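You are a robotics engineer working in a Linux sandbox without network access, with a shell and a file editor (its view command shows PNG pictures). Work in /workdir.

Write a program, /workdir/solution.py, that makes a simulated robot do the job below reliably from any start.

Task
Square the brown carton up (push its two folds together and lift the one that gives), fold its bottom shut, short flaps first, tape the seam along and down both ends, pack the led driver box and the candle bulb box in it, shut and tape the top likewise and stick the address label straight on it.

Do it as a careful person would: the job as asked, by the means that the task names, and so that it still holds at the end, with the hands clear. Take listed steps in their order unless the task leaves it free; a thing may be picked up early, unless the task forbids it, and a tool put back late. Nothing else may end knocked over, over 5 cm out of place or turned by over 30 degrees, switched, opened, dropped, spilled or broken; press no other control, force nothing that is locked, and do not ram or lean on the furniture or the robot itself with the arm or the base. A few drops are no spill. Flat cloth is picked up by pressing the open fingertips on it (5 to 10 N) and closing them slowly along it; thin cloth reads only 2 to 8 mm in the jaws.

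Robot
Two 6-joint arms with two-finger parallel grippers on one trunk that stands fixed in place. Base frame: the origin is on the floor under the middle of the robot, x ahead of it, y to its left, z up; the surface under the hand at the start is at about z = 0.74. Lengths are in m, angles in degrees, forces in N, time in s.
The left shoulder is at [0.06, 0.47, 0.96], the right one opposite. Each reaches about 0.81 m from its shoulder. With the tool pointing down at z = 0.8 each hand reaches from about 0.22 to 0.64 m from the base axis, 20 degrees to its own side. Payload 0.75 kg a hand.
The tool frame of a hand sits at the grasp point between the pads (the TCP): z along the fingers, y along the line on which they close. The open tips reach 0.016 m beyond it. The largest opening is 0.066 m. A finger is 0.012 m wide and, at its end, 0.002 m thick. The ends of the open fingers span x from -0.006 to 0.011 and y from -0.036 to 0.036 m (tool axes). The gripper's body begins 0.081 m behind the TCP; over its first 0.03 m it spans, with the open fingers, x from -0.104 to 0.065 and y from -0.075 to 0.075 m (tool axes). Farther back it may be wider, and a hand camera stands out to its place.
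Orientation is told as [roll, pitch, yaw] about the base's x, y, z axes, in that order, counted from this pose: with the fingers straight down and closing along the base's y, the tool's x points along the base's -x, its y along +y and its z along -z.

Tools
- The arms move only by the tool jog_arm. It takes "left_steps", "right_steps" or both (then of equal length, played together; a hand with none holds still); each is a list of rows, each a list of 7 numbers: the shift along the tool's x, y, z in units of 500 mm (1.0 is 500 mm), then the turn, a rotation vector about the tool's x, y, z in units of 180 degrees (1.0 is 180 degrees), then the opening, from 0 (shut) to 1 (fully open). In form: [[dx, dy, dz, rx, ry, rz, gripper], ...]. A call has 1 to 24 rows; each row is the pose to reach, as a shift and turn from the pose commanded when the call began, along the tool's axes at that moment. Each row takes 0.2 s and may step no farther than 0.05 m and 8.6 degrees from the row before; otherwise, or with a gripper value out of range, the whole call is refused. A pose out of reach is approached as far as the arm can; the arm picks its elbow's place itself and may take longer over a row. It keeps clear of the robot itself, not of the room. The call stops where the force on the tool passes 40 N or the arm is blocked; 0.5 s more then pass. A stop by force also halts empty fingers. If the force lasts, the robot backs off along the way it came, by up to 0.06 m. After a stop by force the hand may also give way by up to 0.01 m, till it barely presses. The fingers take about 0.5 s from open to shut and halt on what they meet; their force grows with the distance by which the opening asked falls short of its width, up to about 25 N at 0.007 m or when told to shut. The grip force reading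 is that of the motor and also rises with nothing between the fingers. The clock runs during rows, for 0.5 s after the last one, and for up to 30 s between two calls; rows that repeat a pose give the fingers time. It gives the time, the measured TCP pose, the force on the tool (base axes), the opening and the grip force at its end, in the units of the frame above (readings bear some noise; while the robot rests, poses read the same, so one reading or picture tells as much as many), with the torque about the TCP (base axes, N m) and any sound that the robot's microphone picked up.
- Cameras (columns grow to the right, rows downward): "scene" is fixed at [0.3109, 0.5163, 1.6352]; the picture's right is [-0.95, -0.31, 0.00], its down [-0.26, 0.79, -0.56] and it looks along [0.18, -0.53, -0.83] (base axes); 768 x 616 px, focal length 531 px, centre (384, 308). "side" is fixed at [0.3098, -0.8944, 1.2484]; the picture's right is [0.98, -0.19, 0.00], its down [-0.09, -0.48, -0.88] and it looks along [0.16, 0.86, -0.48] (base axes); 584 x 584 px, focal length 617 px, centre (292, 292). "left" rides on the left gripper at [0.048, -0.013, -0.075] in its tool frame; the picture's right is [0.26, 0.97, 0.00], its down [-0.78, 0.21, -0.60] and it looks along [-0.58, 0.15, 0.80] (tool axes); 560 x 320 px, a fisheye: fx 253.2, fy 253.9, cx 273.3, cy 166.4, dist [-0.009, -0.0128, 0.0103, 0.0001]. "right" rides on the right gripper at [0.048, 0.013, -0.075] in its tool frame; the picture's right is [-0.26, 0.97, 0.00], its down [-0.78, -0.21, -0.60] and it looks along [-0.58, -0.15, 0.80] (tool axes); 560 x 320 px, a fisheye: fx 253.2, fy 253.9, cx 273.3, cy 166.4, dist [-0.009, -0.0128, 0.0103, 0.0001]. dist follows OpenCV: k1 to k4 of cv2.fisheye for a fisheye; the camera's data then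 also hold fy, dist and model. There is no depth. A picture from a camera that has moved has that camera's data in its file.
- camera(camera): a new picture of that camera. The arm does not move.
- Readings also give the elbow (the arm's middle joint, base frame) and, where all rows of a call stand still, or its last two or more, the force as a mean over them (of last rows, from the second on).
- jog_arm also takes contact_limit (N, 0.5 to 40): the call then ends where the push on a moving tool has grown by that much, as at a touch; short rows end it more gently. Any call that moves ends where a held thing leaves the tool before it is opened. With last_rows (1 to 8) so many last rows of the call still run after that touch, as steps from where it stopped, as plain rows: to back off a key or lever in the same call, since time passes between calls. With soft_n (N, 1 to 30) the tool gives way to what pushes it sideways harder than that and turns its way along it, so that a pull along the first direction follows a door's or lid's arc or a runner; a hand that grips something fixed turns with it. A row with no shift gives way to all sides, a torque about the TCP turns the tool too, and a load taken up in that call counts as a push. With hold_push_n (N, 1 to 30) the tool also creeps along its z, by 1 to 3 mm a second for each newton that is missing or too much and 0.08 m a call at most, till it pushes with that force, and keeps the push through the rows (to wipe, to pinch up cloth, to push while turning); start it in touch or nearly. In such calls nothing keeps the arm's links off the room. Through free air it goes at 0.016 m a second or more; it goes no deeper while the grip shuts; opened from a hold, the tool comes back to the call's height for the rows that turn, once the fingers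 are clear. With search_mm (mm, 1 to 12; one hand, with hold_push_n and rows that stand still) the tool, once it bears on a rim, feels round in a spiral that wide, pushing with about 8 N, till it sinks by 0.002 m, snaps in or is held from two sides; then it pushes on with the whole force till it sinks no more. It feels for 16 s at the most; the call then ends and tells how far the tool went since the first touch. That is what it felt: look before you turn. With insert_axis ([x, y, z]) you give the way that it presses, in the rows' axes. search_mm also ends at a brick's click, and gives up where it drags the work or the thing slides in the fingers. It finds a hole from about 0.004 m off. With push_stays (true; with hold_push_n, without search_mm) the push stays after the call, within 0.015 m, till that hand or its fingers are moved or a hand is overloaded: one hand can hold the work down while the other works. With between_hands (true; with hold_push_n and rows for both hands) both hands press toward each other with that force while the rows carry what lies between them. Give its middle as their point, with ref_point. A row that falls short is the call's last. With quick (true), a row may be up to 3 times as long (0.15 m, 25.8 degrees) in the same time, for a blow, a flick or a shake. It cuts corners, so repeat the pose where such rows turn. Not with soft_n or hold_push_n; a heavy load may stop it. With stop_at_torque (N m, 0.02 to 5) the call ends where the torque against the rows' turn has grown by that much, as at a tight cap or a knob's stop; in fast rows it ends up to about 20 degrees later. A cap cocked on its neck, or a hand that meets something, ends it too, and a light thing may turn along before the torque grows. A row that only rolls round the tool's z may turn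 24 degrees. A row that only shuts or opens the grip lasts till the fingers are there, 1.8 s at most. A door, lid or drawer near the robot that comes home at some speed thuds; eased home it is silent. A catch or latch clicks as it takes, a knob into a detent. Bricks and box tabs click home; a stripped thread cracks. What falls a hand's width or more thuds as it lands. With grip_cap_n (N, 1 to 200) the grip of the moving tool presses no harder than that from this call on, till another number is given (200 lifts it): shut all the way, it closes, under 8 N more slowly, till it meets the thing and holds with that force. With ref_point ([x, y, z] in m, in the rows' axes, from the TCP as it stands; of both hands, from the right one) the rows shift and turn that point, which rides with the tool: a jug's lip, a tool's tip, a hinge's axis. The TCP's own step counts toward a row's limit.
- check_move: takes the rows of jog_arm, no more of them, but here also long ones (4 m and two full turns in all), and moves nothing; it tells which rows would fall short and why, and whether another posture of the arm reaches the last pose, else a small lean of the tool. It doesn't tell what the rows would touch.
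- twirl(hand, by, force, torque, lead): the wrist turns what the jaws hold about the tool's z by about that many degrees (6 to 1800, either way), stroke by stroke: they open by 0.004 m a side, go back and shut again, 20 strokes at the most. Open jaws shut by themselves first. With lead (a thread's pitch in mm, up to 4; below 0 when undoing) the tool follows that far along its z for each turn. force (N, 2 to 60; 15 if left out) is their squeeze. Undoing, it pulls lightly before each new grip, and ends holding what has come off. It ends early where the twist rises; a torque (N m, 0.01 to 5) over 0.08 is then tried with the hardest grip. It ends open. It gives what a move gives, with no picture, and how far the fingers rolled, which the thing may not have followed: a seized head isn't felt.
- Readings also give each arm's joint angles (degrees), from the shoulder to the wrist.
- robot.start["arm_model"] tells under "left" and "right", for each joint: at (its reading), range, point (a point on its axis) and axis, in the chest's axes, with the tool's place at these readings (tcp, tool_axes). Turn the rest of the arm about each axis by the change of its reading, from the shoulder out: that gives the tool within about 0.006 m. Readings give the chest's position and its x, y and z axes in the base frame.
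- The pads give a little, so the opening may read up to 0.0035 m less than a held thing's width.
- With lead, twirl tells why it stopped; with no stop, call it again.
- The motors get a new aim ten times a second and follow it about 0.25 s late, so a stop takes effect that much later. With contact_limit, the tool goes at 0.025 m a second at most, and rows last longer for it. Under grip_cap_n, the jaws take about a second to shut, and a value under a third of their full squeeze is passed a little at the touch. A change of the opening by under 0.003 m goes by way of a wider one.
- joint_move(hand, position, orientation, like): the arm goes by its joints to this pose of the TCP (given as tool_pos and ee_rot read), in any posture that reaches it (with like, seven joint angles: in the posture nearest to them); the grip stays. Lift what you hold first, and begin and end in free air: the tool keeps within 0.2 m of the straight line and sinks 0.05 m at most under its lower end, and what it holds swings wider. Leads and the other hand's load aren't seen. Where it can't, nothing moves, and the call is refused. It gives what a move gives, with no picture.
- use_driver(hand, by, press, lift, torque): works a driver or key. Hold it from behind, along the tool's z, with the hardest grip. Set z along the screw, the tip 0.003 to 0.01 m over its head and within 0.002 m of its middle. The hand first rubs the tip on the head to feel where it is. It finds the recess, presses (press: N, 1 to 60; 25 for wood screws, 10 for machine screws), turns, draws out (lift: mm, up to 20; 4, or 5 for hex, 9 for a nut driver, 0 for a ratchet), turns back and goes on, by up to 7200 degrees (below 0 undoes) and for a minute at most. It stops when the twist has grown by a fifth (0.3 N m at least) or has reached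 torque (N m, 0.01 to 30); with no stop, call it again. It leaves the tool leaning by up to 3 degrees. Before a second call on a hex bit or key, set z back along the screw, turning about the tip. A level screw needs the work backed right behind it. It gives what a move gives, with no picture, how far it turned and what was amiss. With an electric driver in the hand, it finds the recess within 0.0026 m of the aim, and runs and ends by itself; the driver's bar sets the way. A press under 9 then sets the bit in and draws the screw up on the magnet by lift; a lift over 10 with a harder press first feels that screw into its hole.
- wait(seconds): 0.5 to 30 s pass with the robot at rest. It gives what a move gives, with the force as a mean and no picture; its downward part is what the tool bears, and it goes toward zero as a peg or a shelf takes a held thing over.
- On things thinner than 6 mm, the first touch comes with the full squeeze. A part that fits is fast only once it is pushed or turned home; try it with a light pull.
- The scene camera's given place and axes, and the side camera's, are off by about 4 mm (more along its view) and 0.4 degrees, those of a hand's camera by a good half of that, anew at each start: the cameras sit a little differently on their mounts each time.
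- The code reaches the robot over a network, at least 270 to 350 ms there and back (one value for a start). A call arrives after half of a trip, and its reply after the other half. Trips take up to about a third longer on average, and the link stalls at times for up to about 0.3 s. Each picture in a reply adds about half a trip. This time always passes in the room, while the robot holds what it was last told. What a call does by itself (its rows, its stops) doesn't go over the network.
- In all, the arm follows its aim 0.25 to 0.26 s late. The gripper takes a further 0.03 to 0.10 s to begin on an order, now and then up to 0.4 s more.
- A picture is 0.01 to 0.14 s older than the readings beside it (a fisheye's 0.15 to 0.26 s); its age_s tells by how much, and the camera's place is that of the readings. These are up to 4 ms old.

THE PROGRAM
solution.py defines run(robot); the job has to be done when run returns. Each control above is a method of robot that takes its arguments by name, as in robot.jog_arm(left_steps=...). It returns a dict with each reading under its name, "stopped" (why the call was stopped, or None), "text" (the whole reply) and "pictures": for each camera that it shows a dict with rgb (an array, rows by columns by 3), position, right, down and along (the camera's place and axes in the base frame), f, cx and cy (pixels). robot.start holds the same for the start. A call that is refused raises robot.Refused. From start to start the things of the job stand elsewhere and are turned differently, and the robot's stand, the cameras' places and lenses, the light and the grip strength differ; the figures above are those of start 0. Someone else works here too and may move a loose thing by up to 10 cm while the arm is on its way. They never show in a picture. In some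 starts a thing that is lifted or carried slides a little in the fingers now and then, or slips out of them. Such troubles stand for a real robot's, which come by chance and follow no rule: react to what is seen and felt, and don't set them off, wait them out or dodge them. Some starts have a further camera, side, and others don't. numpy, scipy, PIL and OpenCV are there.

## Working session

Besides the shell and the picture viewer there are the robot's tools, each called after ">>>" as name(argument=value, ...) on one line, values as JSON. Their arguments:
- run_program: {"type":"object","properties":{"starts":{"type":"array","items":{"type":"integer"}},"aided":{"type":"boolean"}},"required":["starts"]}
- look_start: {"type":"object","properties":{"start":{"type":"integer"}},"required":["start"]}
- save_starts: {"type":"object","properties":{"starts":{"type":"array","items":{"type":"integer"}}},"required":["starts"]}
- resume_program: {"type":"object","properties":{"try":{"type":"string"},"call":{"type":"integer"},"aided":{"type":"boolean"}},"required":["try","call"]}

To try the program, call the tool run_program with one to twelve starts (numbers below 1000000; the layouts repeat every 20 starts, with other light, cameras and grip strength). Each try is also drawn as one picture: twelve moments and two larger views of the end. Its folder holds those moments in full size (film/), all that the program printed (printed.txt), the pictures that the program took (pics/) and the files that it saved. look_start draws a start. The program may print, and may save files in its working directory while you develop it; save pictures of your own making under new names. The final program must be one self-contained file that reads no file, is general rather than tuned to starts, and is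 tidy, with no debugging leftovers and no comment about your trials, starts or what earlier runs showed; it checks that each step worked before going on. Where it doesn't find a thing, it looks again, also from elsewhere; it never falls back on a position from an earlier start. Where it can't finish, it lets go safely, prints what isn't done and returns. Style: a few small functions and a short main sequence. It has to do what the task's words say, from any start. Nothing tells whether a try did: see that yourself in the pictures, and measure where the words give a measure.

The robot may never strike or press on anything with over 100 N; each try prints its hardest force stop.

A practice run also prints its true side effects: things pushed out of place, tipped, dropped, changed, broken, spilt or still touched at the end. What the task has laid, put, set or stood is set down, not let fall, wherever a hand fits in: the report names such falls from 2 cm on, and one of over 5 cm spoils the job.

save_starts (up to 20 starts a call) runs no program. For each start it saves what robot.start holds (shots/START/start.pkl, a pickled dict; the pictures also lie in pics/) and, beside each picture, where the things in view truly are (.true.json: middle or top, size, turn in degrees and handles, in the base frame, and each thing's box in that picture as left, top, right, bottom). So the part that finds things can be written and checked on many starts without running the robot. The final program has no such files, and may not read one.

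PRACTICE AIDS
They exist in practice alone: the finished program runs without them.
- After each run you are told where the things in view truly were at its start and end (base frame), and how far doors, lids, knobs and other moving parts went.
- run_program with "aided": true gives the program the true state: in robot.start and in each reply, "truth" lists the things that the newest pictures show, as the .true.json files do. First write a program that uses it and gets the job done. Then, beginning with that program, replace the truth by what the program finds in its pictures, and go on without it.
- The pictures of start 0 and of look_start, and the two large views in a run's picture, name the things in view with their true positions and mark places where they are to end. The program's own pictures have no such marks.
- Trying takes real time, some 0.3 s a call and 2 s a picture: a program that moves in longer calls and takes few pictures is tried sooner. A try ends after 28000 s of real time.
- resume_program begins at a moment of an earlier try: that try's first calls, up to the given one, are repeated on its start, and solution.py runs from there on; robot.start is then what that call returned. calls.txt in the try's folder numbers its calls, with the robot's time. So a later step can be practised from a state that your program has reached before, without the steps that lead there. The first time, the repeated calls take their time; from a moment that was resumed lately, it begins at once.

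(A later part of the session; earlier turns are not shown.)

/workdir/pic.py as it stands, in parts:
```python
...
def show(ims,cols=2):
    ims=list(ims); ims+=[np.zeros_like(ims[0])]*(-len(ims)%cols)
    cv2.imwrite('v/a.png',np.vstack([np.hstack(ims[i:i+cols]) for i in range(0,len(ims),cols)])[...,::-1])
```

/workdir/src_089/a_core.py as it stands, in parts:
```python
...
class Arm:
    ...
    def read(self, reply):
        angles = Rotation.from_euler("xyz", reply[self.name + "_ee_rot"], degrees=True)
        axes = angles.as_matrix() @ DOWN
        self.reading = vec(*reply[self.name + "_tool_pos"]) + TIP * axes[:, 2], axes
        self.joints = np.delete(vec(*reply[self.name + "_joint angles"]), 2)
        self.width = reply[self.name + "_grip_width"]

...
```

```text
truly, at the start (base frame, m): led driver box middle [0.353, -0.243, 0.76], turned 100.0 degrees; brown carton inside top [0.486, 0.002, 0.813], turned 173.0 degrees; candle bulb box middle [0.475, -0.274, 0.76], turned -54.0 degrees; address label middle [0.6, -0.233, 0.815], turned -93.0 degrees; brown carton back bottom flap middle [0.352, 0.06, 0.751], turned to 0.0 degrees (shut 90.0, open 0.0); brown carton back wall middle [0.342, -0.026, 0.751], turned to 178.0 degrees (shut 90.0, open 0.0); brown carton back top flap middle [0.332, -0.112, 0.751], turned to 0.0 degrees (shut 90.0, open 0.0); brown carton right top flap middle [0.302, -0.104, 0.744], turned to -0.0 degrees (shut 90.0, open 0.0); brown carton front bottom flap middle [0.49, 0.044, 0.742], turned to 0.0 degrees (shut 90.0, open 0.0); brown carton left bottom flap middle [0.52, 0.036, 0.748], turned to 0.0 degrees (shut 90.0, open 0.0); brown carton left wall middle [0.51, -0.045, 0.748], turned to 2.0 degrees (shut 90.0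, open 0.0); brown carton front top flap middle [0.471, -0.128, 0.742], turned to 0.0 degrees (shut 90.0, open 0.0); brown carton left top flap middle [0.501, -0.127, 0.748], turned to 0.0 degrees (shut 90.0, open 0.0); red banana plug middle [0.519, -0.561, 0.746], turned 0.0 degrees; label feeder middle [0.626, -0.234, 0.777], turned -93.0 degrees; blue tape gun middle [0.615, -0.45, 0.769], turned -1.0 degrees
truly, at the end (base frame, m): brown carton middle [0.379, 0.059, 0.792], turned -160.0 degrees; led driver box middle [0.39, 0.098, 0.767], turned -158.0 degrees; brown carton inside top [0.354, 0.126, 0.748], turned -160.0 degrees; candle bulb box middle [0.364, 0.164, 0.767], turned 20.0 degrees; address label middle [0.347, 0.12, 0.845], turned -70.0 degrees; brown carton back top flap middle [0.335, 0.158, 0.843], turned to 90.2 degrees (shut 90.0, open 0.0); brown carton back wall middle [0.323, 0.191, 0.792], turned to 92.8 degrees (shut 90.0, open 0.0); red banana plug middle [0.519, -0.561, 0.746], turned 0.0 degrees; brown carton left top flap middle [0.413, 0.147, 0.839], turned to 89.9 degrees (shut 90.0, open 0.0); brown carton right top flap middle [0.288, 0.104, 0.836], turned to 95.8 degrees (shut 90.0, open 0.0); red banana plug middle [0.561, -0.561, 0.746], turned 0.0 degrees; brown carton left wall middle [0.446, 0.161, 0.792], turned to 87.2 degrees (shut 90.0, open 0.0); brown carton front top flap middle [0.366, 0.092, 0.843], turned to 90.3 degrees (shut 90.0, open 0.0); brown carton back bottom flap middle [0.335, 0.158, 0.742], turned to 90.0 degrees (shut 90.0, open 0.0); blue tape gun middle [0.613, -0.46, 0.769], turned -8.0 degrees
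truly, parts that move: brown carton back bottom flap turns from 90 (shut) to 0 (open) degrees: 0 at the start, 0 to 90.9 on the way, 90 at the end; brown carton back wall turns from 90 (shut) to 0 (open) degrees: 178 at the start, 45 to 178 on the way, 92.8 at the end; brown carton back top flap turns from 90 (shut) to 0 (open) degrees: 0 at the start, -73.1 to 90.5 on the way, 90.2 at the end; brown carton right top flap turns from 90 (shut) to 0 (open) degrees: -0 at the start, -0 to 172 on the way, 95.8 at the end; brown carton front bottom flap turns from 90 (shut) to 0 (open) degrees: 0 at the start, -1.1 to 90.9 on the way, 90 at the end; brown carton left bottom flap turns from 90 (shut) to 0 (open) degrees: 0 at the start, 0 to 172 on the way, 89.8 at the end; brown carton left wall turns from 90 (shut) to 0 (open) degrees: 2 at the start, 2 to 135 on the way, 87.2 at the end; brown carton front top flap turns from 90 (shut) to 0 (open) degrees: 0 at the start, -68.4 to 90.4 on the way, 90.3 at the end

start 104: the program ran to its end; ended at 1464 s after 563 calls; force stops 0; side effects: none; picture: runs/090_start104/film.png
truly, at the start (base frame, m): brown carton middle [0.454, 0.242, 0.742], turned -23.0 degrees; led driver box middle [0.339, -0.249, 0.76], turned 137.0 degrees; brown carton inside top [0.437, 0.201, 0.813], turned -23.0 degrees; candle bulb box middle [0.468, -0.105, 0.76], turned -86.0 degrees; address label middle [0.588, -0.107, 0.815], turned -117.0 degrees; brown carton left wall middle [0.427, 0.254, 0.748], turned to 2.0 degrees (shut 90.0, open 0.0); brown carton left top flap middle [0.459, 0.329, 0.748], turned to 0.0 degrees (shut 90.0, open 0.0); brown carton left bottom flap middle [0.394, 0.178, 0.748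], turned to 0.0 degrees (shut 90.0, open 0.0); brown carton front top flap middle [0.488, 0.321, 0.742], turned to 0.0 degrees (shut 90.0, open 0.0); brown carton front bottom flap middle [0.42, 0.162, 0.742], turned to 0.0 degrees (shut 90.0, open 0.0); brown carton back wall middle [0.583, 0.187, 0.751], turned to 178.0 degrees (shut 90.0, open 0.0); brown carton back top flap middle [0.617, 0.266, 0.751], turned to 0.0 degrees (shut 90.0, open 0.0); brown carton back bottom flap middle [0.549, 0.107, 0.751], turned to 0.0 degrees (shut 90.0, open 0.0); brown carton right bottom flap middle [0.578, 0.099, 0.744], turned to -0.0 degrees (shut 90.0, open 0.0); label feeder middle [0.611, -0.119, 0.777], turned -117.0 degrees
truly, at the end (base frame, m): brown carton middle [0.379, 0.056, 0.792], turned -159.0 degrees; led driver box middle [0.393, 0.095, 0.767], turned -157.0 degrees; brown carton inside top [0.353, 0.123, 0.748], turned -159.0 degrees; candle bulb box middle [0.364, 0.16, 0.767], turned 21.0 degrees; address label middle [0.347, 0.118, 0.845], turned -65.0 degrees; brown carton back top flap middle [0.334, 0.154, 0.843], turned to 90.2 degrees (shut 90.0, open 0.0); brown carton back wall middle [0.321, 0.187, 0.792], turned to 92.8 degrees (shut 90.0, open 0.0); red banana plug middle [0.519, -0.461, 0.746], turned 0.0 degrees; brown carton left top flap middle [0.412, 0.144, 0.839], turned to 89.9 degrees (shut 90.0, open 0.0); red banana plug middle [0.561, -0.461, 0.746], turned 0.0 degrees; red patch lead middle [0.54, -0.573, 0.742]; brown carton right top flap middle [0.287, 0.099, 0.837], turned to 92.8 degrees (shut 90.0, open 0.0); brown carton left wall middle [0.445, 0.158, 0.792], turned to 87.2 degrees (shut 90.0, open 0.0); brown carton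 front top flap middle [0.366, 0.089, 0.843], turned to 90.2 degrees (shut 90.0, open 0.0); brown carton back bottom flap middle [0.334, 0.154, 0.742], turned to 90.0 degrees (shut 90.0, open 0.0); blue banana plug middle [0.609, -0.571, 0.746], turned 0.0 degrees
truly, parts that move: brown carton left wall turns from 90 (shut) to 0 (open) degrees: 2 at the start, 2 to 135 on the way, 87.2 at the end; brown carton left top flap turns from 90 (shut) to 0 (open) degrees: 0 at the start, 0 to 99.8 on the way, 89.9 at the end; brown carton left bottom flap turns from 90 (shut) to 0 (open) degrees: 0 at the start, 0 to 172 on the way, 89.8 at the end; brown carton front top flap turns from 90 (shut) to 0 (open) degrees: 0 at the start, -70.7 to 90.4 on the way, 90.2 at the end; brown carton front bottom flap turns from 90 (shut) to 0 (open) degrees: 0 at the start, -8.3 to 91.1 on the way, 90 at the end; brown carton back wall turns from 90 (shut) to 0 (open) degrees: 178 at the start, 45 to 178 on the way, 92.8 at the end; brown carton back top flap turns from 90 (shut) to 0 (open) degrees: 0 at the start, -72.3 to 90.4 on the way, 90.2 at the end; brown carton back bottom flap turns from 90 (shut) to 0 (open) degrees: 0 at the start, 0 to 90.9 on the way, 90 at the end

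start 105: the program ran to its end; ended at 1583 s after 589 calls; force stops 0; side effects: none; picture: runs/090_start105/film.png
truly, at the start (base frame, m): brown carton middle [0.459, 0.046, 0.742], turned 133.0 degrees; led driver box middle [0.444, -0.235, 0.76], turned -58.0 degrees; brown carton inside top [0.492, 0.076, 0.813], turned 133.0 degrees; candle bulb box middle [0.585, -0.189, 0.76], turned -118.0 degrees; address label middle [0.567, -0.346, 0.815], turned -96.0 degrees; brown carton back top flap middle [0.3, 0.089, 0.751], turned to 0.0 degrees (shut 90.0, open 0.0); brown carton back wall middle [0.364, 0.148, 0.751], turned to 178.0 degrees (shut 90.0, open 0.0); brown carton right top flap middle [0.283, 0.114, 0.744], turned to -0.0 degrees (shut 90.0, open 0.0); brown carton right wall middle [0.343, 0.17, 0.744], turned to 2.0 degrees (shut 90.0, open 0.0); brown carton back bottom flap middle [0.427, 0.207, 0.751], turned to 0.0 degrees (shut 90.0, open 0.0); brown carton right bottom flap middle [0.403, 0.226, 0.744], turned to -0.0 degrees (shut 90.0, open 0.0); brown carton front top flap middle [0.396, -0.013, 0.742], turned to 0.0 degrees (shut 90.0, open 0.0); brown carton left top flap middle [0.419, -0.032, 0.748], turned to 0.0 degrees (shut 90.0, open 0.0); brown carton left wall middle [0.479, 0.024, 0.748], turned to 2.0 degrees (shut 90.0, open 0.0); brown carton front bottom flap middle [0.522, 0.105, 0.742], turned to 0.0 degrees (shut 90.0, open 0.0); brown carton left bottom flap middle [0.54, 0.08, 0.748], turned to 0.0 degrees (shut 90.0, open 0.0)
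truly, at the end (base frame, m): brown carton middle [0.385, 0.058, 0.792], turned -159.0 degrees; led driver box middle [0.397, 0.099, 0.767], turned 21.0 degrees; brown carton inside top [0.359, 0.125, 0.748], turned -159.0 degrees; candle bulb box middle [0.37, 0.167, 0.767], turned 21.0 degrees; address label middle [0.351, 0.121, 0.845], turned -69.0 degrees; brown carton back top flap middle [0.34, 0.156, 0.843], turned to 90.2 degrees (shut 90.0, open 0.0); brown carton back wall middle [0.327, 0.189, 0.792], turned to 92.8 degrees (shut 90.0, open 0.0); brown carton left top flap middle [0.418, 0.146, 0.839], turned to 89.8 degrees (shut 90.0, open 0.0); red banana plug middle [0.469, -0.661, 0.746], turned 0.0 degrees; brown carton right top flap middle [0.294, 0.101, 0.836], turned to 94.6 degrees (shut 90.0, open 0.0); label feeder middle [0.593, -0.348, 0.777], turned -96.0 degrees; brown carton left wall middle [0.451, 0.16, 0.792], turned to 87.2 degrees (shut 90.0, open 0.0); brown carton front top flap middle [0.372, 0.091, 0.843], turned to 90.2 degrees (shut 90.0, open 0.0); red banana plug middle [0.511, -0.661, 0.746], turned 0.0 degrees; brown carton back bottom flap middle [0.34, 0.156, 0.742], turned to 90.0 degrees (shut 90.0, open 0.0)
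truly, parts that move: brown carton back top flap turns from 90 (shut) to 0 (open) degrees: 0 at the start, -69.2 to 90.5 on the way, 90.2 at the end; brown carton back wall turns from 90 (shut) to 0 (open) degrees: 178 at the start, 45 to 178 on the way, 92.8 at the end; brown carton right top flap turns from 90 (shut) to 0 (open) degrees: -0 at the start, -0 to 172 on the way, 94.6 at the end; brown carton right wall turns from 90 (shut) to 0 (open) degrees: 2 at the start, 2 to 135 on the way, 87.2 at the end; brown carton back bottom flap turns from 90 (shut) to 0 (open) degrees: 0 at the start, 0 to 91 on the way, 90 at the end; brown carton right bottom flap turns from 90 (shut) to 0 (open) degrees: -0 at the start, -0 to 172 on the way, 89.7 at the end; brown carton front top flap turns from 90 (shut) to 0 (open) degrees: 0 at the start, -69.7 to 90.4 on the way, 90.2 at the end; brown carton left top flap turns from 90 (shut) to 0 (open) degrees: 0 at the start, 0 to 98.2 on the way, 89.8 at the end

start 106: the program ran to its end; ended at 1506 s after 569 calls; force stops 0; side effects: none; picture: runs/090_start106/film.png
truly, at the start (base frame, m): brown carton middle [0.417, 0.242, 0.742], turned 19.0 degrees; led driver box middle [0.565, -0.047, 0.76], turned -178.0 degrees; brown carton inside top [0.431, 0.2, 0.813], turned 19.0 degrees; candle bulb box middle [0.393, -0.165, 0.76], turned -57.0 degrees; address label middle [0.565, -0.196, 0.815], turned -97.0 degrees; brown carton left wall middle [0.388, 0.232, 0.748], turned to 2.0 degrees (shut 90.0, open 0.0); brown carton left bottom flap middle [0.415, 0.154, 0.748], turned to 0.0 degrees (shut 90.0, open 0.0); brown carton front bottom flap middle [0.444, 0.16, 0.742],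 turned to 0.0 degrees (shut 90.0, open 0.0); brown carton left top flap middle [0.362, 0.311, 0.748], turned to 0.0 degrees (shut 90.0, open 0.0); label feeder middle [0.591, -0.199, 0.777], turned -97.0 degrees; brown carton front top flap middle [0.389, 0.324, 0.742], turned to 0.0 degrees (shut 90.0, open 0.0); brown carton back wall middle [0.549, 0.287, 0.751], turned to 178.0 degrees (shut 90.0, open 0.0); brown carton back bottom flap middle [0.577, 0.205, 0.751], turned to 0.0 degrees (shut 90.0, open 0.0); brown carton back top flap middle [0.522, 0.368, 0.751], turned to 0.0 degrees (shut 90.0, open 0.0); brown carton right bottom flap middle [0.604, 0.218, 0.744], turned to -0.0 degrees (shut 90.0, open 0.0); brown carton right top flap middle [0.552, 0.374, 0.744], turned to -0.0 degrees (shut 90.0, open 0.0)
truly, at the end (base frame, m): brown carton middle [0.38, 0.056, 0.792], turned -159.0 degrees; led driver box middle [0.395, 0.094, 0.767], turned -156.0 degrees; brown carton inside top [0.355, 0.123, 0.748], turned -159.0 degrees; candle bulb box middle [0.366, 0.159, 0.767], turned 22.0 degrees; address label middle [0.349, 0.118, 0.845], turned -70.0 degrees; brown carton back top flap middle [0.336, 0.155, 0.843], turned to 90.2 degrees (shut 90.0, open 0.0); brown carton back wall middle [0.323, 0.188, 0.792], turned to 92.8 degrees (shut 90.0, open 0.0); red banana plug middle [0.519, -0.511, 0.746], turned 0.0 degrees; brown carton left top flap middle [0.414, 0.144, 0.839], turned to 90.0 degrees (shut 90.0, open 0.0); red banana plug middle [0.561, -0.511, 0.746], turned 0.0 degrees; brown carton right top flap middle [0.289, 0.1, 0.836], turned to 94.9 degrees (shut 90.0, open 0.0); brown carton left wall middle [0.447, 0.158, 0.792], turned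 to 87.2 degrees (shut 90.0, open 0.0); brown carton front top flap middle [0.367, 0.089, 0.843], turned to 90.3 degrees (shut 90.0, open 0.0); red patch lead middle [0.54, -0.623, 0.742]; brown carton back bottom flap middle [0.336, 0.155, 0.742], turned to 90.0 degrees (shut 90.0, open 0.0)
truly, parts that move: brown carton left wall turns from 90 (shut) to 0 (open) degrees: 2 at the start, 2 to 135 on the way, 87.2 at the end; brown carton left bottom flap turns from 90 (shut) to 0 (open) degrees: 0 at the start, 0 to 172 on the way, 89.8 at the end; brown carton front bottom flap turns from 90 (shut) to 0 (open) degrees: 0 at the start, -7 to 91 on the way, 90 at the end; brown carton left top flap turns from 90 (shut) to 0 (open) degrees: 0 at the start, 0 to 98.8 on the way, 90 at the end; brown carton front top flap turns from 90 (shut) to 0 (open) degrees: 0 at the start, -69.4 to 90.4 on the way, 90.3 at the end; brown carton back wall turns from 90 (shut) to 0 (open) degrees: 178 at the start, 45 to 178 on the way, 92.8 at the end; brown carton back bottom flap turns from 90 (shut) to 0 (open) degrees: 0 at the start, 0 to 91 on the way, 90 at the end; brown carton back top flap turns from 90 (shut) to 0 (open) degrees: 0 at the start, -71.2 to 90.5 on the way, 90.2 at the end

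start 107: the program ran to its end; ended at 1598 s after 607 calls; force stops 0; side effects: none; picture: runs/090_start107/film.png
truly, at the start (base frame, m): brown carton middle [0.469, 0.086, 0.742], turned 64.0 degrees; led driver box middle [0.358, -0.269, 0.76], turned -91.0 degrees; brown carton inside top [0.509, 0.067, 0.813], turned 64.0 degrees; candle bulb box middle [0.304, -0.112, 0.76], turned 104.0 degrees; address label middle [0.614, -0.154, 0.815], turned -95.0 degrees; brown carton left top flap middle [0.382, 0.096, 0.748], turned to 0.0 degrees (shut 90.0, open 0.0); brown carton front top flap middle [0.392, 0.124, 0.742], turned to 0.0 degrees (shut 90.0, open 0.0); brown carton left wall middle [0.456, 0.059, 0.748], turned to 2.0 degrees (shut 90.0, open 0.0); brown carton left bottom flap middle [0.53, 0.023, 0.748], turned to 0.0 degrees (shut 90.0, open 0.0); brown carton back top flap middle [0.454, 0.25, 0.751], turned to 0.0 degrees (shut 90.0, open 0.0); label feeder middle [0.64, -0.156, 0.777], turned -95.0 degrees; brown carton front bottom flap middle [0.547, 0.048, 0.742], turned to 0.0 degrees (shut 90.0, open 0.0); brown carton back wall middle [0.531, 0.212, 0.751], turned to 178.0 degrees (shut 90.0, open 0.0)
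truly, at the end (base frame, m): brown carton middle [0.382, 0.055, 0.792], turned -160.0 degrees; led driver box middle [0.393, 0.097, 0.767], turned 22.0 degrees; brown carton inside top [0.357, 0.122, 0.748], turned -160.0 degrees; candle bulb box middle [0.367, 0.164, 0.767], turned -160.0 degrees; address label middle [0.352, 0.116, 0.845], turned -70.0 degrees; brown carton back top flap middle [0.338, 0.153, 0.843], turned to 90.2 degrees (shut 90.0, open 0.0); brown carton back wall middle [0.326, 0.187, 0.792], turned to 92.8 degrees (shut 90.0, open 0.0); brown carton left top flap middle [0.416, 0.142, 0.839], turned to 89.9 degrees (shut 90.0, open 0.0); red banana plug middle [0.519, -0.561, 0.746], turned 0.0 degrees; brown carton right top flap middle [0.291, 0.099, 0.837], turned to 92.9 degrees (shut 90.0, open 0.0); brown carton left wall middle [0.449, 0.156, 0.792], turned to 87.2 degrees (shut 90.0, open 0.0); red banana plug middle [0.561, -0.561, 0.746], turned 0.0 degrees; brown carton front top flap middle [0.369, 0.088, 0.843], turned to 90.2 degrees (shut 90.0, open 0.0); brown carton back bottom flap middle [0.338, 0.153, 0.742], turned to 90.0 degrees (shut 90.0, open 0.0)
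truly, parts that move: brown carton left top flap turns from 90 (shut) to 0 (open) degrees: 0 at the start, 0 to 98.3 on the way, 89.9 at the end; brown carton front top flap turns from 90 (shut) to 0 (open) degrees: 0 at the start, -69.8 to 90.4 on the way, 90.2 at the end; brown carton left wall turns from 90 (shut) to 0 (open) degrees: 2 at the start, 2 to 135 on the way, 87.2 at the end; brown carton left bottom flap turns from 90 (shut) to 0 (open) degrees: 0 at the start, 0 to 172 on the way, 89.8 at the end; brown carton back top flap turns from 90 (shut) to 0 (open) degrees: 0 at the start, -69.1 to 90.4 on the way, 90.2 at the end; brown carton front bottom flap turns from 90 (shut) to 0 (open) degrees: 0 at the start, -6.1 to 90.9 on the way, 90 at the end; brown carton back wall turns from 90 (shut) to 0 (open) degrees: 178 at the start, 45 to 178 on the way, 92.8 at the end; brown carton back bottom flap turns from 90 (shut) to 0 (open) degrees: 0 at the start, 0 to 90.7 on the way, 90 at the end
make room at the candle bulb box: the candle bulb box has moved

start 108: the program ran to its end; ended at 1405 s after 534 calls; force stops 0; side effects: none; picture: runs/090_start108/film.png
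truly, at the start (base frame, m): brown carton middle [0.472, 0.078, 0.742], turned -101.0 degrees; led driver box middle [0.332, -0.424, 0.76], turned 95.0 degrees; brown carton inside top [0.428, 0.086, 0.813], turned -101.0 degrees; candle bulb box middle [0.425, -0.349, 0.76], turned 80.0 degrees; address label middle [0.576, -0.324, 0.815], turned -79.0 degrees; brown carton back bottom flap middle [0.36, -0.043, 0.751], turned to 0.0 degrees (shut 90.0, open 0.0); brown carton front bottom flap middle [0.387, 0.094, 0.742], turned to 0.0 degrees (shut 90.0, open 0.0); brown carton left bottom flap middle [0.396, 0.123, 0.748], turned to 0.0 degrees (shut 90.0, open 0.0); brown carton right bottom flap middle [0.358, -0.073, 0.744], turned to -0.0 degrees (shut 90.0, open 0.0); brown carton back wall middle [0.445, -0.059, 0.751], turned to 178.0 degrees (shut 90.0, open 0.0); brown carton left wall middle [0.477, 0.107, 0.748], turned to 2.0 degrees (shut 90.0, open 0.0); brown carton right wall middle [0.439, -0.089, 0.744], turned to 2.0 degrees (shut 90.0, open 0.0); brown carton back top flap middle [0.53, -0.076, 0.751], turned to 0.0 degrees (shut 90.0, open 0.0); brown carton front top flap middle [0.556, 0.061, 0.742], turned to 0.0 degrees (shut 90.0, open 0.0); brown carton left top flap middle [0.558, 0.092, 0.748], turned to 0.0 degrees (shut 90.0, open 0.0); label feeder middle [0.601, -0.319, 0.777], turned -79.0 degrees
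truly, at the end (base frame, m): brown carton middle [0.373, 0.057, 0.792], turned -160.0 degrees; led driver box middle [0.384, 0.096, 0.767], turned -158.0 degrees; brown carton inside top [0.348, 0.124, 0.748], turned -160.0 degrees; candle bulb box middle [0.359, 0.162, 0.767], turned -160.0 degrees; address label middle [0.341, 0.115, 0.845], turned -71.0 degrees; brown carton back top flap middle [0.33, 0.156, 0.843], turned to 90.2 degrees (shut 90.0, open 0.0); brown carton back wall middle [0.317, 0.189, 0.792], turned to 92.8 degrees (shut 90.0, open 0.0); brown carton left top flap middle [0.408, 0.144, 0.839], turned to 89.9 degrees (shut 90.0, open 0.0); brown carton right top flap middle [0.282, 0.102, 0.837], turned to 92.9 degrees (shut 90.0, open 0.0); brown carton left wall middle [0.441, 0.158, 0.792], turned to 87.2 degrees (shut 90.0, open 0.0); brown carton front top flap middle [0.36, 0.09, 0.843], turned to 90.2 degrees (shut 90.0, open 0.0); brown carton back bottom flap middle [0.33, 0.156, 0.742], turned to 90.0 degrees (shut 90.0, open 0.0); red banana plug middle [0.519, -0.661, 0.746], turned 0.0 degrees; label feeder middle [0.601, -0.319, 0.777], turned -79.0 degrees
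truly, parts that move: brown carton back bottom flap turns from 90 (shut) to 0 (open) degrees: 0 at the start, 0 to 91 on the way, 90 at the end; brown carton front bottom flap turns from 90 (shut) to 0 (open) degrees: 0 at the start, 0 to 91 on the way, 90 at the end; brown carton left bottom flap turns from 90 (shut) to 0 (open) degrees: 0 at the start, 0 to 172 on the way, 89.8 at the end; brown carton right bottom flap turns from 90 (shut) to 0 (open) degrees: -0 at the start, -0 to 172 on the way, 89.7 at the end; brown carton back wall turns from 90 (shut) to 0 (open) degrees: 178 at the start, 45 to 178 on the way, 92.8 at the end; brown carton left wall turns from 90 (shut) to 0 (open) degrees: 2 at the start, 2 to 135 on the way, 87.2 at the end; brown carton right wall turns from 90 (shut) to 0 (open) degrees: 2 at the start, 2 to 135.1 on the way, 87.2 at the end; brown carton back top flap turns from 90 (shut) to 0 (open) degrees: 0 at the start, -70.1 to 90.4 on the way, 90.2 at the end

start 109: the program ran to its end; ended at 436 s after 171 calls; force stops 0; side effects: none; picture: runs/090_start109/film.png
truly, at the start (base frame, m): brown carton middle [0.467, 0.124, 0.742], turned 144.0 degrees; led driver box middle [0.503, -0.119, 0.76], turned 82.0 degrees; brown carton inside top [0.493, 0.16, 0.813], turned 144.0 degrees; candle bulb box middle [0.388, -0.267, 0.76], turned 111.0 degrees; address label middle [0.607, -0.171, 0.815], turned -110.0 degrees; brown carton back top flap middle [0.303, 0.136, 0.751], turned to 0.0 degrees (shut 90.0, open 0.0); brown carton back wall middle [0.353, 0.206, 0.751], turned to 178.0 degrees (shut 90.0, open 0.0); brown carton right top flap middle [0.281, 0.157, 0.744], turned to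 -0.0 degrees (shut 90.0, open 0.0); brown carton right wall middle [0.329, 0.224, 0.744], turned to 2.0 degrees (shut 90.0, open 0.0); brown carton front top flap middle [0.416, 0.054, 0.742], turned to 0.0 degrees (shut 90.0, open 0.0); brown carton left top flap middle [0.443, 0.04, 0.748], turned to 0.0 degrees (shut 90.0, open 0.0); brown carton back bottom flap middle [0.404, 0.276, 0.751], turned to 0.0 degrees (shut 90.0, open 0.0); brown carton left wall middle [0.491, 0.106, 0.748], turned to 2.0 degrees (shut 90.0, open 0.0); brown carton right bottom flap middle [0.377, 0.291, 0.744], turned to -0.0 degrees (shut 90.0, open 0.0); brown carton front bottom flap middle [0.517, 0.194, 0.742], turned to 0.0 degrees (shut 90.0, open 0.0); brown carton left bottom flap middle [0.539, 0.173, 0.748], turned to 0.0 degrees (shut 90.0, open 0.0)
truly, at the end (base frame, m): brown carton middle [0.467, 0.124, 0.742], turned 144.0 degrees; led driver box middle [0.319, -0.388, 0.76], turned 90.0 degrees; brown carton inside top [0.493, 0.16, 0.813], turned 144.0 degrees; candle bulb box middle [0.413, -0.389, 0.76], turned 89.0 degrees; address label middle [0.607, -0.171, 0.815], turned -110.0 degrees; brown carton right bottom flap middle [0.377, 0.291, 0.744], turned to -0.0 degrees (shut 90.0, open 0.0); brown carton back bottom flap middle [0.404, 0.276, 0.751], turned to 0.0 degrees (shut 90.0, open 0.0); brown carton right wall middle [0.329, 0.224, 0.744], turned to 2.0 degrees (shut 90.0, open 0.0); brown carton back wall middle [0.353, 0.206, 0.751], turned to 178.0 degrees (shut 90.0, open 0.0); red banana plug middle [0.519, -0.561, 0.746], turned 0.0 degrees; red banana plug middle [0.561, -0.561, 0.746], turned 0.0 degrees; brown carton right top flap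 middle [0.281, 0.157, 0.744], turned to -0.0 degrees (shut 90.0, open 0.0); brown carton back top flap middle [0.303, 0.136, 0.751], turned to 0.0 degrees (shut 90.0, open 0.0)
truly, parts that move: brown carton back top flap turns from 90 (shut) to 0 (open) degrees: 0 at the start, 0 to 0 on the way, 0 at the end; brown carton back wall turns from 90 (shut) to 0 (open) degrees: 178 at the start, 178 to 178 on the way, 178 at the end; brown carton right top flap turns from 90 (shut) to 0 (open) degrees: -0 at the start, -0 to -0 on the way, -0 at the end; brown carton right wall turns from 90 (shut) to 0 (open) degrees: 2 at the start, 2 to 2 on the way, 2 at the end; brown carton front top flap turns from 90 (shut) to 0 (open) degrees: 0 at the start, 0 to 0 on the way, 0 at the end; brown carton left top flap turns from 90 (shut) to 0 (open) degrees: 0 at the start, 0 to 0 on the way, 0 at the end; brown carton back bottom flap turns from 90 (shut) to 0 (open) degrees: 0 at the start, 0 to 0 on the way, 0 at the end; brown carton left wall turns from 90 (shut) to 0 (open) degrees: 2 at the start, 2 to 2 on the way, 2 at the end
bring the carton between the hands: the carton is not to be seen as it should be
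bring the carton between the hands: the carton is not to be seen as it should be
bring the carton between the hands: the carton is not to be seen as it should be
bring the carton between the hands: the carton is not to be seen as it should be
Not done: bring the carton between the hands, look at it closely, square it up and stand it bottom up, fold the short bottom flaps, fold the long bottom flaps, tape the bottom, turn the carton over, spread the top flaps, pack the led driver box, pack the candle bulb box, fold the top flaps, turn the carton for taping, tape the top, turn the carton toward the label, stick the label on

start 110: the program ran to its end; ended at 1673 s after 622 calls; force stops 1, the hardest at 40 N; side effects: none; picture: runs/090_start110/film.png
truly, at the start (base frame, m): brown carton middle [0.378, 0.083, 0.742], turned 9.0 degrees; led driver box middle [0.314, -0.302, 0.76], turned 55.0 degrees; brown carton inside top [0.385, 0.039, 0.813], turned 9.0 degrees; candle bulb box middle [0.453, -0.313, 0.76], turned 69.0 degrees; address label middle [0.622, -0.304, 0.815], turned -84.0 degrees; brown carton left wall middle [0.348, 0.078, 0.748], turned to 2.0 degrees (shut 90.0, open 0.0); label feeder middle [0.648, -0.301, 0.777], turned -84.0 degrees; brown carton left bottom flap middle [0.362, -0.003, 0.748], turned to 0.0 degrees (shut 90.0, open 0.0); brown carton left top flap middle [0.335, 0.16, 0.748], turned to 0.0 degrees (shut 90.0, open 0.0); brown carton front bottom flap middle [0.392, -0.002, 0.742], turned to 0.0 degrees (shut 90.0, open 0.0); brown carton front top flap middle [0.364, 0.168, 0.742], turned to 0.0 degrees (shut 90.0, open 0.0); blue tape gun middle [0.66, -0.474, 0.769], turned -3.0 degrees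; brown carton back wall middle [0.516, 0.106, 0.751], turned to 178.0 degrees (shut 90.0, open 0.0); red banana plug middle [0.519, -0.611, 0.746], turned 0.0 degrees; brown carton back bottom flap middle [0.53, 0.021, 0.751], turned to 0.0 degrees (shut 90.0, open 0.0); brown carton back top flap middle [0.502, 0.191, 0.751], turned to 0.0 degrees (shut 90.0, open 0.0)
truly, at the end (base frame, m): brown carton middle [0.382, 0.056, 0.792], turned -160.0 degrees; led driver box middle [0.393, 0.098, 0.767], turned -160.0 degrees; brown carton inside top [0.357, 0.124, 0.748], turned -160.0 degrees; candle bulb box middle [0.37, 0.163, 0.767], turned -161.0 degrees; address label middle [0.352, 0.121, 0.845], turned -70.0 degrees; brown carton back top flap middle [0.338, 0.155, 0.843], turned to 90.3 degrees (shut 90.0, open 0.0); brown carton back wall middle [0.326, 0.189, 0.792], turned to 92.8 degrees (shut 90.0, open 0.0); brown carton left top flap middle [0.417, 0.144, 0.839], turned to 89.9 degrees (shut 90.0, open 0.0); red banana plug middle [0.519, -0.611, 0.746], turned 0.0 degrees; brown carton right top flap middle [0.291, 0.101, 0.836], turned to 94.5 degrees (shut 90.0, open 0.0); brown carton left wall middle [0.449, 0.158, 0.792], turned to 87.2 degrees (shut 90.0, open 0.0); brown carton front top flap middle [0.37, 0.09, 0.843], turned to 90.3 degrees (shut 90.0, open 0.0); brown carton back bottom flap middle [0.338, 0.155, 0.742], turned to 90.0 degrees (shut 90.0, open 0.0); red banana plug middle [0.561, -0.611, 0.746], turned 0.0 degrees
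truly, parts that move: brown carton left wall turns from 90 (shut) to 0 (open) degrees: 2 at the start, 2 to 135 on the way, 87.2 at the end; brown carton left bottom flap turns from 90 (shut) to 0 (open) degrees: 0 at the start, 0 to 172 on the way, 89.8 at the end; brown carton left top flap turns from 90 (shut) to 0 (open) degrees: 0 at the start, 0 to 98.9 on the way, 89.9 at the end; brown carton front bottom flap turns from 90 (shut) to 0 (open) degrees: 0 at the start, -7.4 to 90.9 on the way, 90 at the end; brown carton front top flap turns from 90 (shut) to 0 (open) degrees: 0 at the start, -71 to 90.4 on the way, 90.3 at the end; brown carton back wall turns from 90 (shut) to 0 (open) degrees: 178 at the start, 45 to 178 on the way, 92.8 at the end; brown carton back bottom flap turns from 90 (shut) to 0 (open) degrees: 0 at the start, 0 to 90.7 on the way, 90 at the end; brown carton back top flap turns from 90 (shut) to 0 (open) degrees: 0 at the start, -70.6 to 90.5 on the way, 90.3 at the end
square it up and stand it bottom up: stopped in row 5 (right hand): the force on the tool passed its limit at 40 N (the readings are from after the stop); the commanded pose is now the measured one
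square it up and stand it bottom up: the carton is not to be seen as it should be

start 111: the program ran to its end; ended at 1534 s after 581 calls; force stops 0; side effects: none; picture: runs/090_start111/film.png
truly, at the start (base frame, m): brown carton middle [0.398, 0.082, 0.742], turned -70.0 degrees; led driver box middle [0.337, -0.233, 0.76], turned -67.0 degrees; brown carton inside top [0.357, 0.066, 0.813], turned -70.0 degrees; candle bulb box middle [0.471, -0.287, 0.76], turned 94.0 degrees; address label middle [0.602, -0.194, 0.815], turned -62.0 degrees; brown carton right bottom flap middle [0.38, -0.106, 0.744], turned to -0.0 degrees (shut 90.0, open 0.0); brown carton back bottom flap middle [0.366, -0.079, 0.751], turned to 0.0 degrees (shut 90.0, open 0.0); brown carton left bottom flap middle [0.311, 0.081, 0.748], turned to 0.0 degrees (shut 90.0, open 0.0); brown carton front bottom flap middle [0.317, 0.052, 0.742], turned to 0.0 degrees (shut 90.0, open 0.0); brown carton right wall middle [0.458, -0.078, 0.744], turned to 2.0 degrees (shut 90.0, open 0.0); brown carton back wall middle [0.447, -0.049, 0.751], turned to 178.0 degrees (shut 90.0, open 0.0); brown carton left wall middle [0.388, 0.11, 0.748], turned to 2.0 degrees (shut 90.0, open 0.0); label feeder middle [0.625, -0.182, 0.777], turned -62.0 degrees; brown carton right top flap middle [0.535, -0.049, 0.744], turned to -0.0 degrees (shut 90.0, open 0.0); brown carton left top flap middle [0.465, 0.139, 0.748], turned to 0.0 degrees (shut 90.0, open 0.0); brown carton back top flap middle [0.528, -0.019, 0.751], turned to 0.0 degrees (shut 90.0, open 0.0)
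truly, at the end (base frame, m): led driver box middle [0.389, 0.091, 0.767], turned 20.0 degrees; brown carton inside top [0.352, 0.123, 0.748], turned -159.0 degrees; candle bulb box middle [0.363, 0.159, 0.767], turned -158.0 degrees; address label middle [0.346, 0.118, 0.845], turned -68.0 degrees; brown carton back top flap middle [0.333, 0.155, 0.843], turned to 90.2 degrees (shut 90.0, open 0.0); brown carton back wall middle [0.321, 0.188, 0.792], turned to 92.8 degrees (shut 90.0, open 0.0); brown carton left top flap middle [0.412, 0.144, 0.839], turned to 90.0 degrees (shut 90.0, open 0.0); red banana plug middle [0.519, -0.56, 0.746], turned 0.0 degrees; brown carton right top flap middle [0.287, 0.1, 0.837], turned to 92.8 degrees (shut 90.0, open 0.0); red banana plug middle [0.561, -0.56, 0.746], turned 0.0 degrees; brown carton left wall middle [0.444, 0.159, 0.792], turned to 87.2 degrees (shut 90.0, open 0.0); brown carton front top flap middle [0.365, 0.09, 0.843], turned to 90.3 degrees (shut 90.0, open 0.0); brown carton back bottom flap middle [0.333, 0.155, 0.742], turned to 90.0 degrees (shut 90.0, open 0.0)
truly, parts that move: brown carton right bottom flap turns from 90 (shut) to 0 (open) degrees: -0 at the start, -0 to 172 on the way, 89.7 at the end; brown carton back bottom flap turns from 90 (shut) to 0 (open) degrees: 0 at the start, 0 to 91 on the way, 90 at the end; brown carton left bottom flap turns from 90 (shut) to 0 (open) degrees: 0 at the start, 0 to 172 on the way, 89.8 at the end; brown carton front bottom flap turns from 90 (shut) to 0 (open) degrees: 0 at the start, -6 to 91 on the way, 90 at the end; brown carton right wall turns from 90 (shut) to 0 (open) degrees: 2 at the start, 2 to 135 on the way, 87.2 at the end; brown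 carton back wall turns from 90 (shut) to 0 (open) degrees: 178 at the start, 45 to 178 on the way, 92.8 at the end; brown carton left wall turns from 90 (shut) to 0 (open) degrees: 2 at the start, 2 to 135 on the way, 87.2 at the end; brown carton right top flap turns from 90 (shut) to 0 (open) degrees: -0 at the start, -0 to 172 on the way, 92.8 at the end
fold the top flaps: the near short flap is not pinched
fold the top flaps: the flaps do not stand as they should
```

```bash
cd /workdir && md5sum solution.py && ls runs/090_start109 runs/090_start109/pics | head -80; cat runs/090_start109/calls.txt | awk '{printf "%s:%s ", $1,$4}' | cut -c1-2500; cat pic.py
```

```text
878f3fbdb56a93abeb15d586763434d0  solution.py
runs/090_start109:
calls.txt
film
film.png
pics
printed.txt
solution.py

runs/090_start109/pics:
000_left.json
000_left.png
000_right.json
000_right.png
000_scene.json
000_scene.png
000_side.json
000_side.png
006_left.json
006_left.png
012_left.json
012_left.png
016_left.json
016_left.png
018_left.json
018_left.png
023_left.json
023_left.png
032_right.json
032_right.png
036_right.json
036_right.png
038_right.json
038_right.png
043_right.json
043_right.png
051_right.json
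051_right.png
053_right.json
053_right.png
056_right.json
056_right.png
058_right.json
058_right.png
061_right.json
061_right.png
063_right.json
063_right.png
068_right.json
068_right.png
083_right.json
083_right.png
086_right.json
086_right.png
088_right.json
088_right.png
093_right.json
093_right.png
107_right.json
107_right.png
110_left.json
110_left.png
112_left.json
112_left.png
117_left.json
117_left.png
122_left.json
122_left.png
124_left.json
124_left.png
126_left.json
126_left.png
135_left.json
135_left.png
137_left.json
137_left.png
142_left.json
142_left.png
147_left.json
147_left.png
149_left.json
1:jog_arm 2:joint_move 3:joint_move 4:jog_arm 5:camera 6:jog_arm 7:jog_arm 8:jog_arm 9:camera 10:jog_arm 11:jog_arm 12:camera 13:jog_arm 14:camera 15:jog_arm 16:jog_arm 17:camera 18:jog_arm 19:jog_arm 20:jog_arm 21:jog_arm 22:jog_arm 23:camera 24:jog_arm 25:jog_arm 26:camera 27:jog_arm 28:camera 29:jog_arm 30:jog_arm 31:camera 32:jog_arm 33:jog_arm 34:jog_arm 35:jog_arm 36:camera 37:jog_arm 38:camera 39:jog_arm 40:camera 41:jog_arm 42:camera 43:jog_arm 44:camera 45:jog_arm 46:camera 47:jog_arm 48:jog_arm 49:jog_arm 50:camera 51:jog_arm 52:jog_arm 53:jog_arm 54:jog_arm 55:jog_arm 56:jog_arm 57:jog_arm 58:jog_arm 59:jog_arm 60:jog_arm 61:jog_arm 62:camera 63:jog_arm 64:camera 65:jog_arm 66:camera 67:jog_arm 68:jog_arm 69:jog_arm 70:camera 71:jog_arm 72:jog_arm 73:jog_arm 74:jog_arm 75:jog_arm 76:jog_arm 77:jog_arm 78:jog_arm 79:jog_arm 80:jog_arm 81:jog_arm 82:camera 83:jog_arm 84:camera 85:jog_arm 86:camera 87:jog_arm 88:jog_arm 89:jog_arm 90:camera 91:jog_arm 92:jog_arm 93:jog_arm 94:camera 95:jog_arm 96:camera 97:jog_arm 98:camera 99:jog_arm 100:jog_arm 101:jog_arm 102:jog_arm 103:jog_arm 104:jog_arm 105:jog_arm 106:camera 107:jog_arm 108:camera 109:jog_arm 110:jog_arm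 111:jog_arm 112:camera 113:jog_arm 114:jog_arm 115:jog_arm 116:camera 117:jog_arm 118:camera 119:jog_arm 120:camera 121:jog_arm 122:jog_arm 123:jog_arm 124:jog_arm 125:jog_arm 126:jog_arm 127:jog_arm 128:camera 129:jog_arm 130:camera 131:jog_arm 132:jog_arm 133:jog_arm 134:camera 135:jog_arm 136:jog_arm 137:jog_arm 138:camera 139:jog_arm 140:camera 141:jog_arm 142:camera 143:jog_arm 144:jog_arm 145:jog_arm 146:jog_arm 147:jog_arm 148:jog_arm 149:jog_arm 150:camera 151:jog_arm 152:camera 153:jog_arm 154:jog_arm 155:jog_arm 156:camera 157:jog_arm 158:jog_arm 159:jog_arm 160:camera 161:jog_arm 162:camera 163:jog_arm 164:camera 165:jog_arm 166:jog_arm 167:jog_arm 168:jog_arm 169:jog_arm 170:jog_arm 171:jog_arm 
from dev import *
def picmap(d):
    calls=[l.split() for l in open(d+'/calls.txt') if l[0].isdigit()]
    cams=[int(c[0]) for c in calls if c[3]=='camera']
    pics=sorted([f for f in glob.glob(d+'/pics/*.png') if not f.split('/')[-1].startswith('000')],key=lambda f:int(f.split('/')[-1].split('_')[0]))
    return dict(zip(cams,pics))
def state(d,n): return pickle.load(open(f'{d}/state_{n}.pkl','rb'))
def picture(d,n,m=None):
    f=(m or picmap(d))[n]; r=state(d,n); p=json.load(open(f[:-4]+'.json')); p['rgb']=cv2.imread(f)[...,::-1]
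    for k in('position','right','down','along'): p[k]=vec(*p[k])
    return Picture(r.left if 'left' in f.split('/')[-1] else r.right,p)
def draw(p,shape,pose,col=(255,0,0)):
    im=np.uint8(p.rgb).copy()
    for faces in placed(shape,pose).values(): cv2.polylines(im,np.int32(p.project(AROUND@faces)),True,col,1)
    return im
def show(ims,cols=2):
    ims=list(ims); ims+=[np.zeros_like(ims[0])]*(-len(ims)%cols)
    cv2.imwrite('v/a.png',np.vstack([np.hstack(ims[i:i+cols]) for i in range(0,len(ims),cols)])[...,::-1])
```

View /workdir/runs/090_start109/film.png

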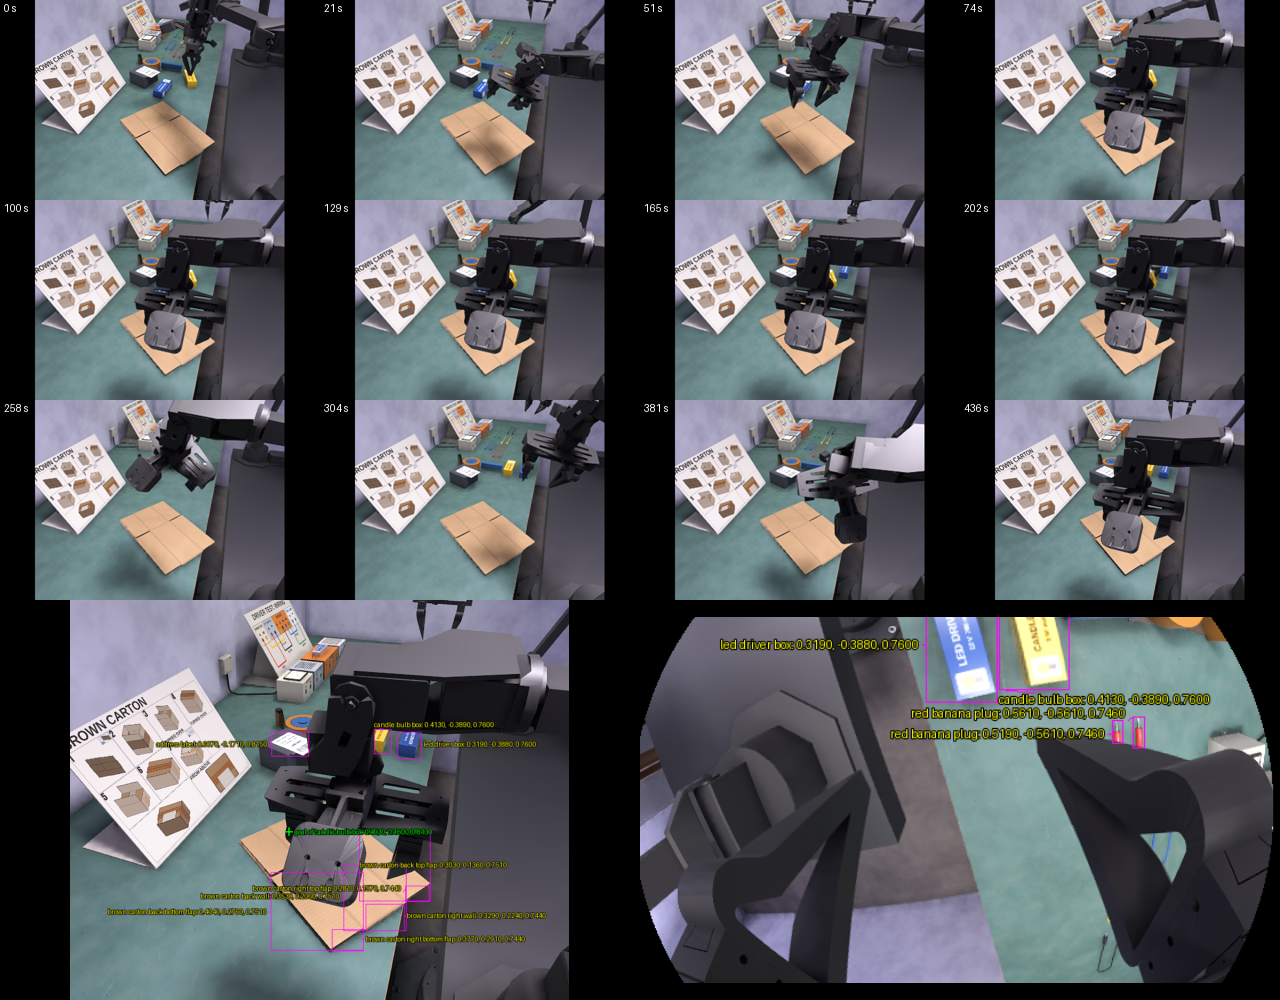

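```bash
cd /workdir && python3 - <<'E'
from pic import *
d='runs/090_start109/pics/'
fs=['006','012','110','112','117','122']
show([cv2.imread(d+f+'_left.png')[...,::-1] for f in fs])
print(open(d+'110_left.json').read()[:900])
E
```

```text
{"position": [0.3332, 0.3471, 1.1266], "right": [-0.7554, -0.6212, 0.2082], "down": [-0.6532, 0.7393, -0.1641], "along": [-0.052, -0.2599, -0.9643], "f": 253.2, "cx": 273.3, "cy": 166.4, "fy": 253.9, "dist": [-0.009, -0.0128, 0.0103, 0.0001], "model": "fisheye", "age_s": 0.191}
```

View /workdir/v/a.png

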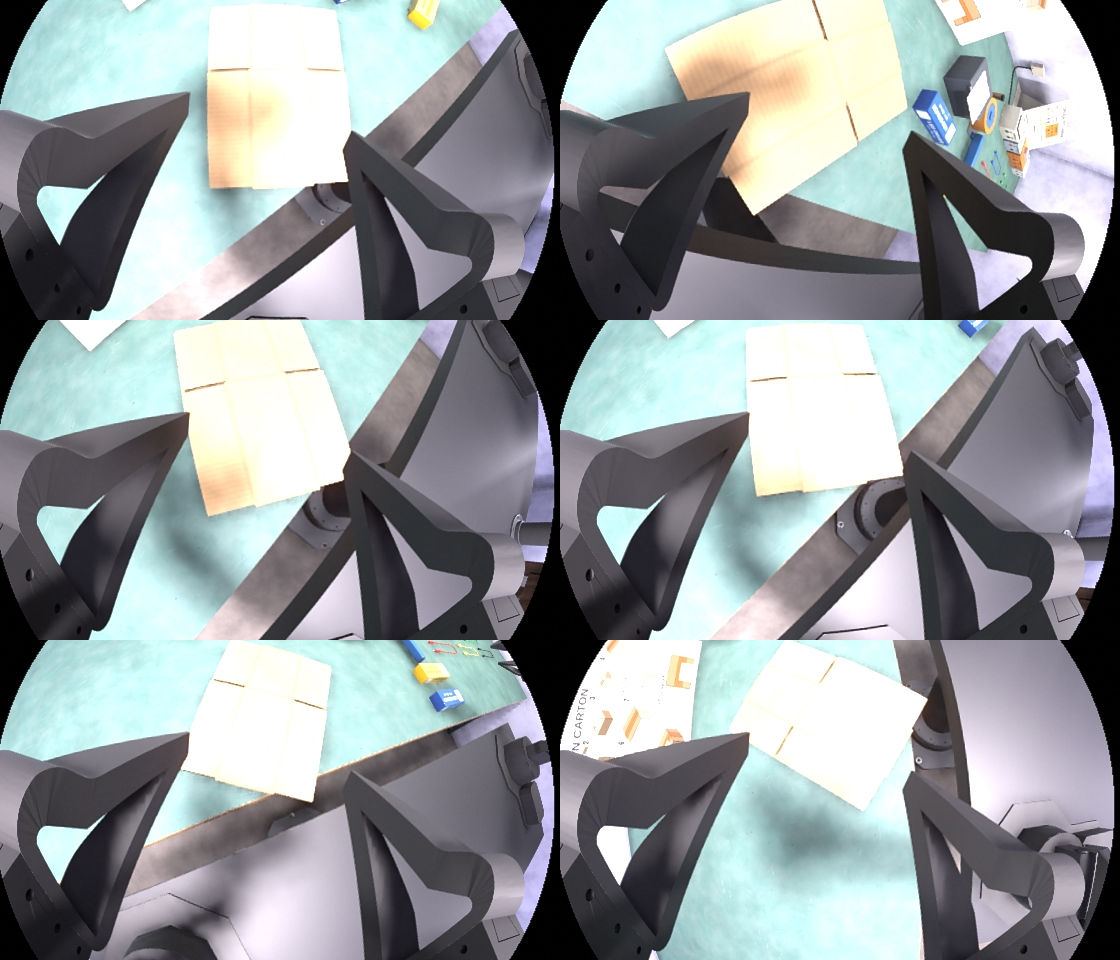

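>>> save_starts(starts=[200,201,202,203,204,205,206,207,208,209,210,211,212,213,214,215,216,217,218,219])

```text
shots/200: start.pkl, pics/000_scene.true.json, pics/000_right.true.json, pics/000_left.true.json, pics/000_side.true.json
shots/201: start.pkl, pics/000_scene.true.json, pics/000_right.true.json, pics/000_left.true.json, pics/000_side.true.json
shots/202: start.pkl, pics/000_scene.true.json, pics/000_right.true.json, pics/000_left.true.json, pics/000_side.true.json
shots/203: start.pkl, pics/000_scene.true.json, pics/000_right.true.json, pics/000_left.true.json, pics/000_side.true.json
shots/204: start.pkl, pics/000_scene.true.json, pics/000_right.true.json, pics/000_left.true.json, pics/000_side.true.json
shots/205: start.pkl, pics/000_scene.true.json, pics/000_right.true.json, pics/000_left.true.json, pics/000_side.true.json
shots/206: start.pkl, pics/000_scene.true.json, pics/000_right.true.json, pics/000_left.true.json, pics/000_side.true.json
shots/207: start.pkl, pics/000_scene.true.json, pics/000_right.true.json, pics/000_left.true.json, pics/000_side.true.json
shots/208: start.pkl, pics/000_scene.true.json, pics/000_right.true.json, pics/000_left.true.json, pics/000_side.true.json
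shots/209: start.pkl, pics/000_scene.true.json, pics/000_right.true.json, pics/000_left.true.json, pics/000_side.true.json
shots/210: start.pkl, pics/000_scene.true.json, pics/000_right.true.json, pics/000_left.true.json, pics/000_side.true.json
shots/211: start.pkl, pics/000_scene.true.json, pics/000_right.true.json, pics/000_left.true.json, pics/000_side.true.json
shots/212: start.pkl, pics/000_scene.true.json, pics/000_right.true.json, pics/000_left.true.json, pics/000_side.true.json
shots/213: start.pkl, pics/000_scene.true.json, pics/000_right.true.json, pics/000_left.true.json, pics/000_side.true.json
shots/214: start.pkl, pics/000_scene.true.json, pics/000_right.true.json, pics/000_left.true.json, pics/000_side.true.json
shots/215: start.pkl, pics/000_scene.true.json, pics/000_right.true.json, pics/000_left.true.json, pics/000_side.true.json
shots/216: start.pkl, pics/000_scene.true.json, pics/000_right.true.json, pics/000_left.true.json, pics/000_side.true.json
shots/217: start.pkl, pics/000_scene.true.json, pics/000_right.true.json, pics/000_left.true.json, pics/000_side.true.json
shots/218: start.pkl, pics/000_scene.true.json, pics/000_right.true.json, pics/000_left.true.json, pics/000_side.true.json
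shots/219: start.pkl, pics/000_scene.true.json, pics/000_right.true.json, pics/000_left.true.json, pics/000_side.true.json
```

```bash
cd /workdir && ls shots | tr '\n' ' '; ls shots/200 shots/200/pics; df -h . | tail -1; du -sh runs
```

```text
0 1 10 11 12 13 14 15 16 17 18 19 2 200 201 202 203 204 205 206 207 208 209 210 211 212 213 214 215 216 217 218 219 3 4 5 6 7 8 9 shots/200:
pics
start.pkl

shots/200/pics:
000_left.json
000_left.png
000_left.true.json
000_right.json
000_right.png
000_right.true.json
000_scene.json
000_scene.png
000_scene.true.json
000_side.json
000_side.png
000_side.true.json
/dev/vda        252G  4.7G   77G   6% /
3.0G	runs
```

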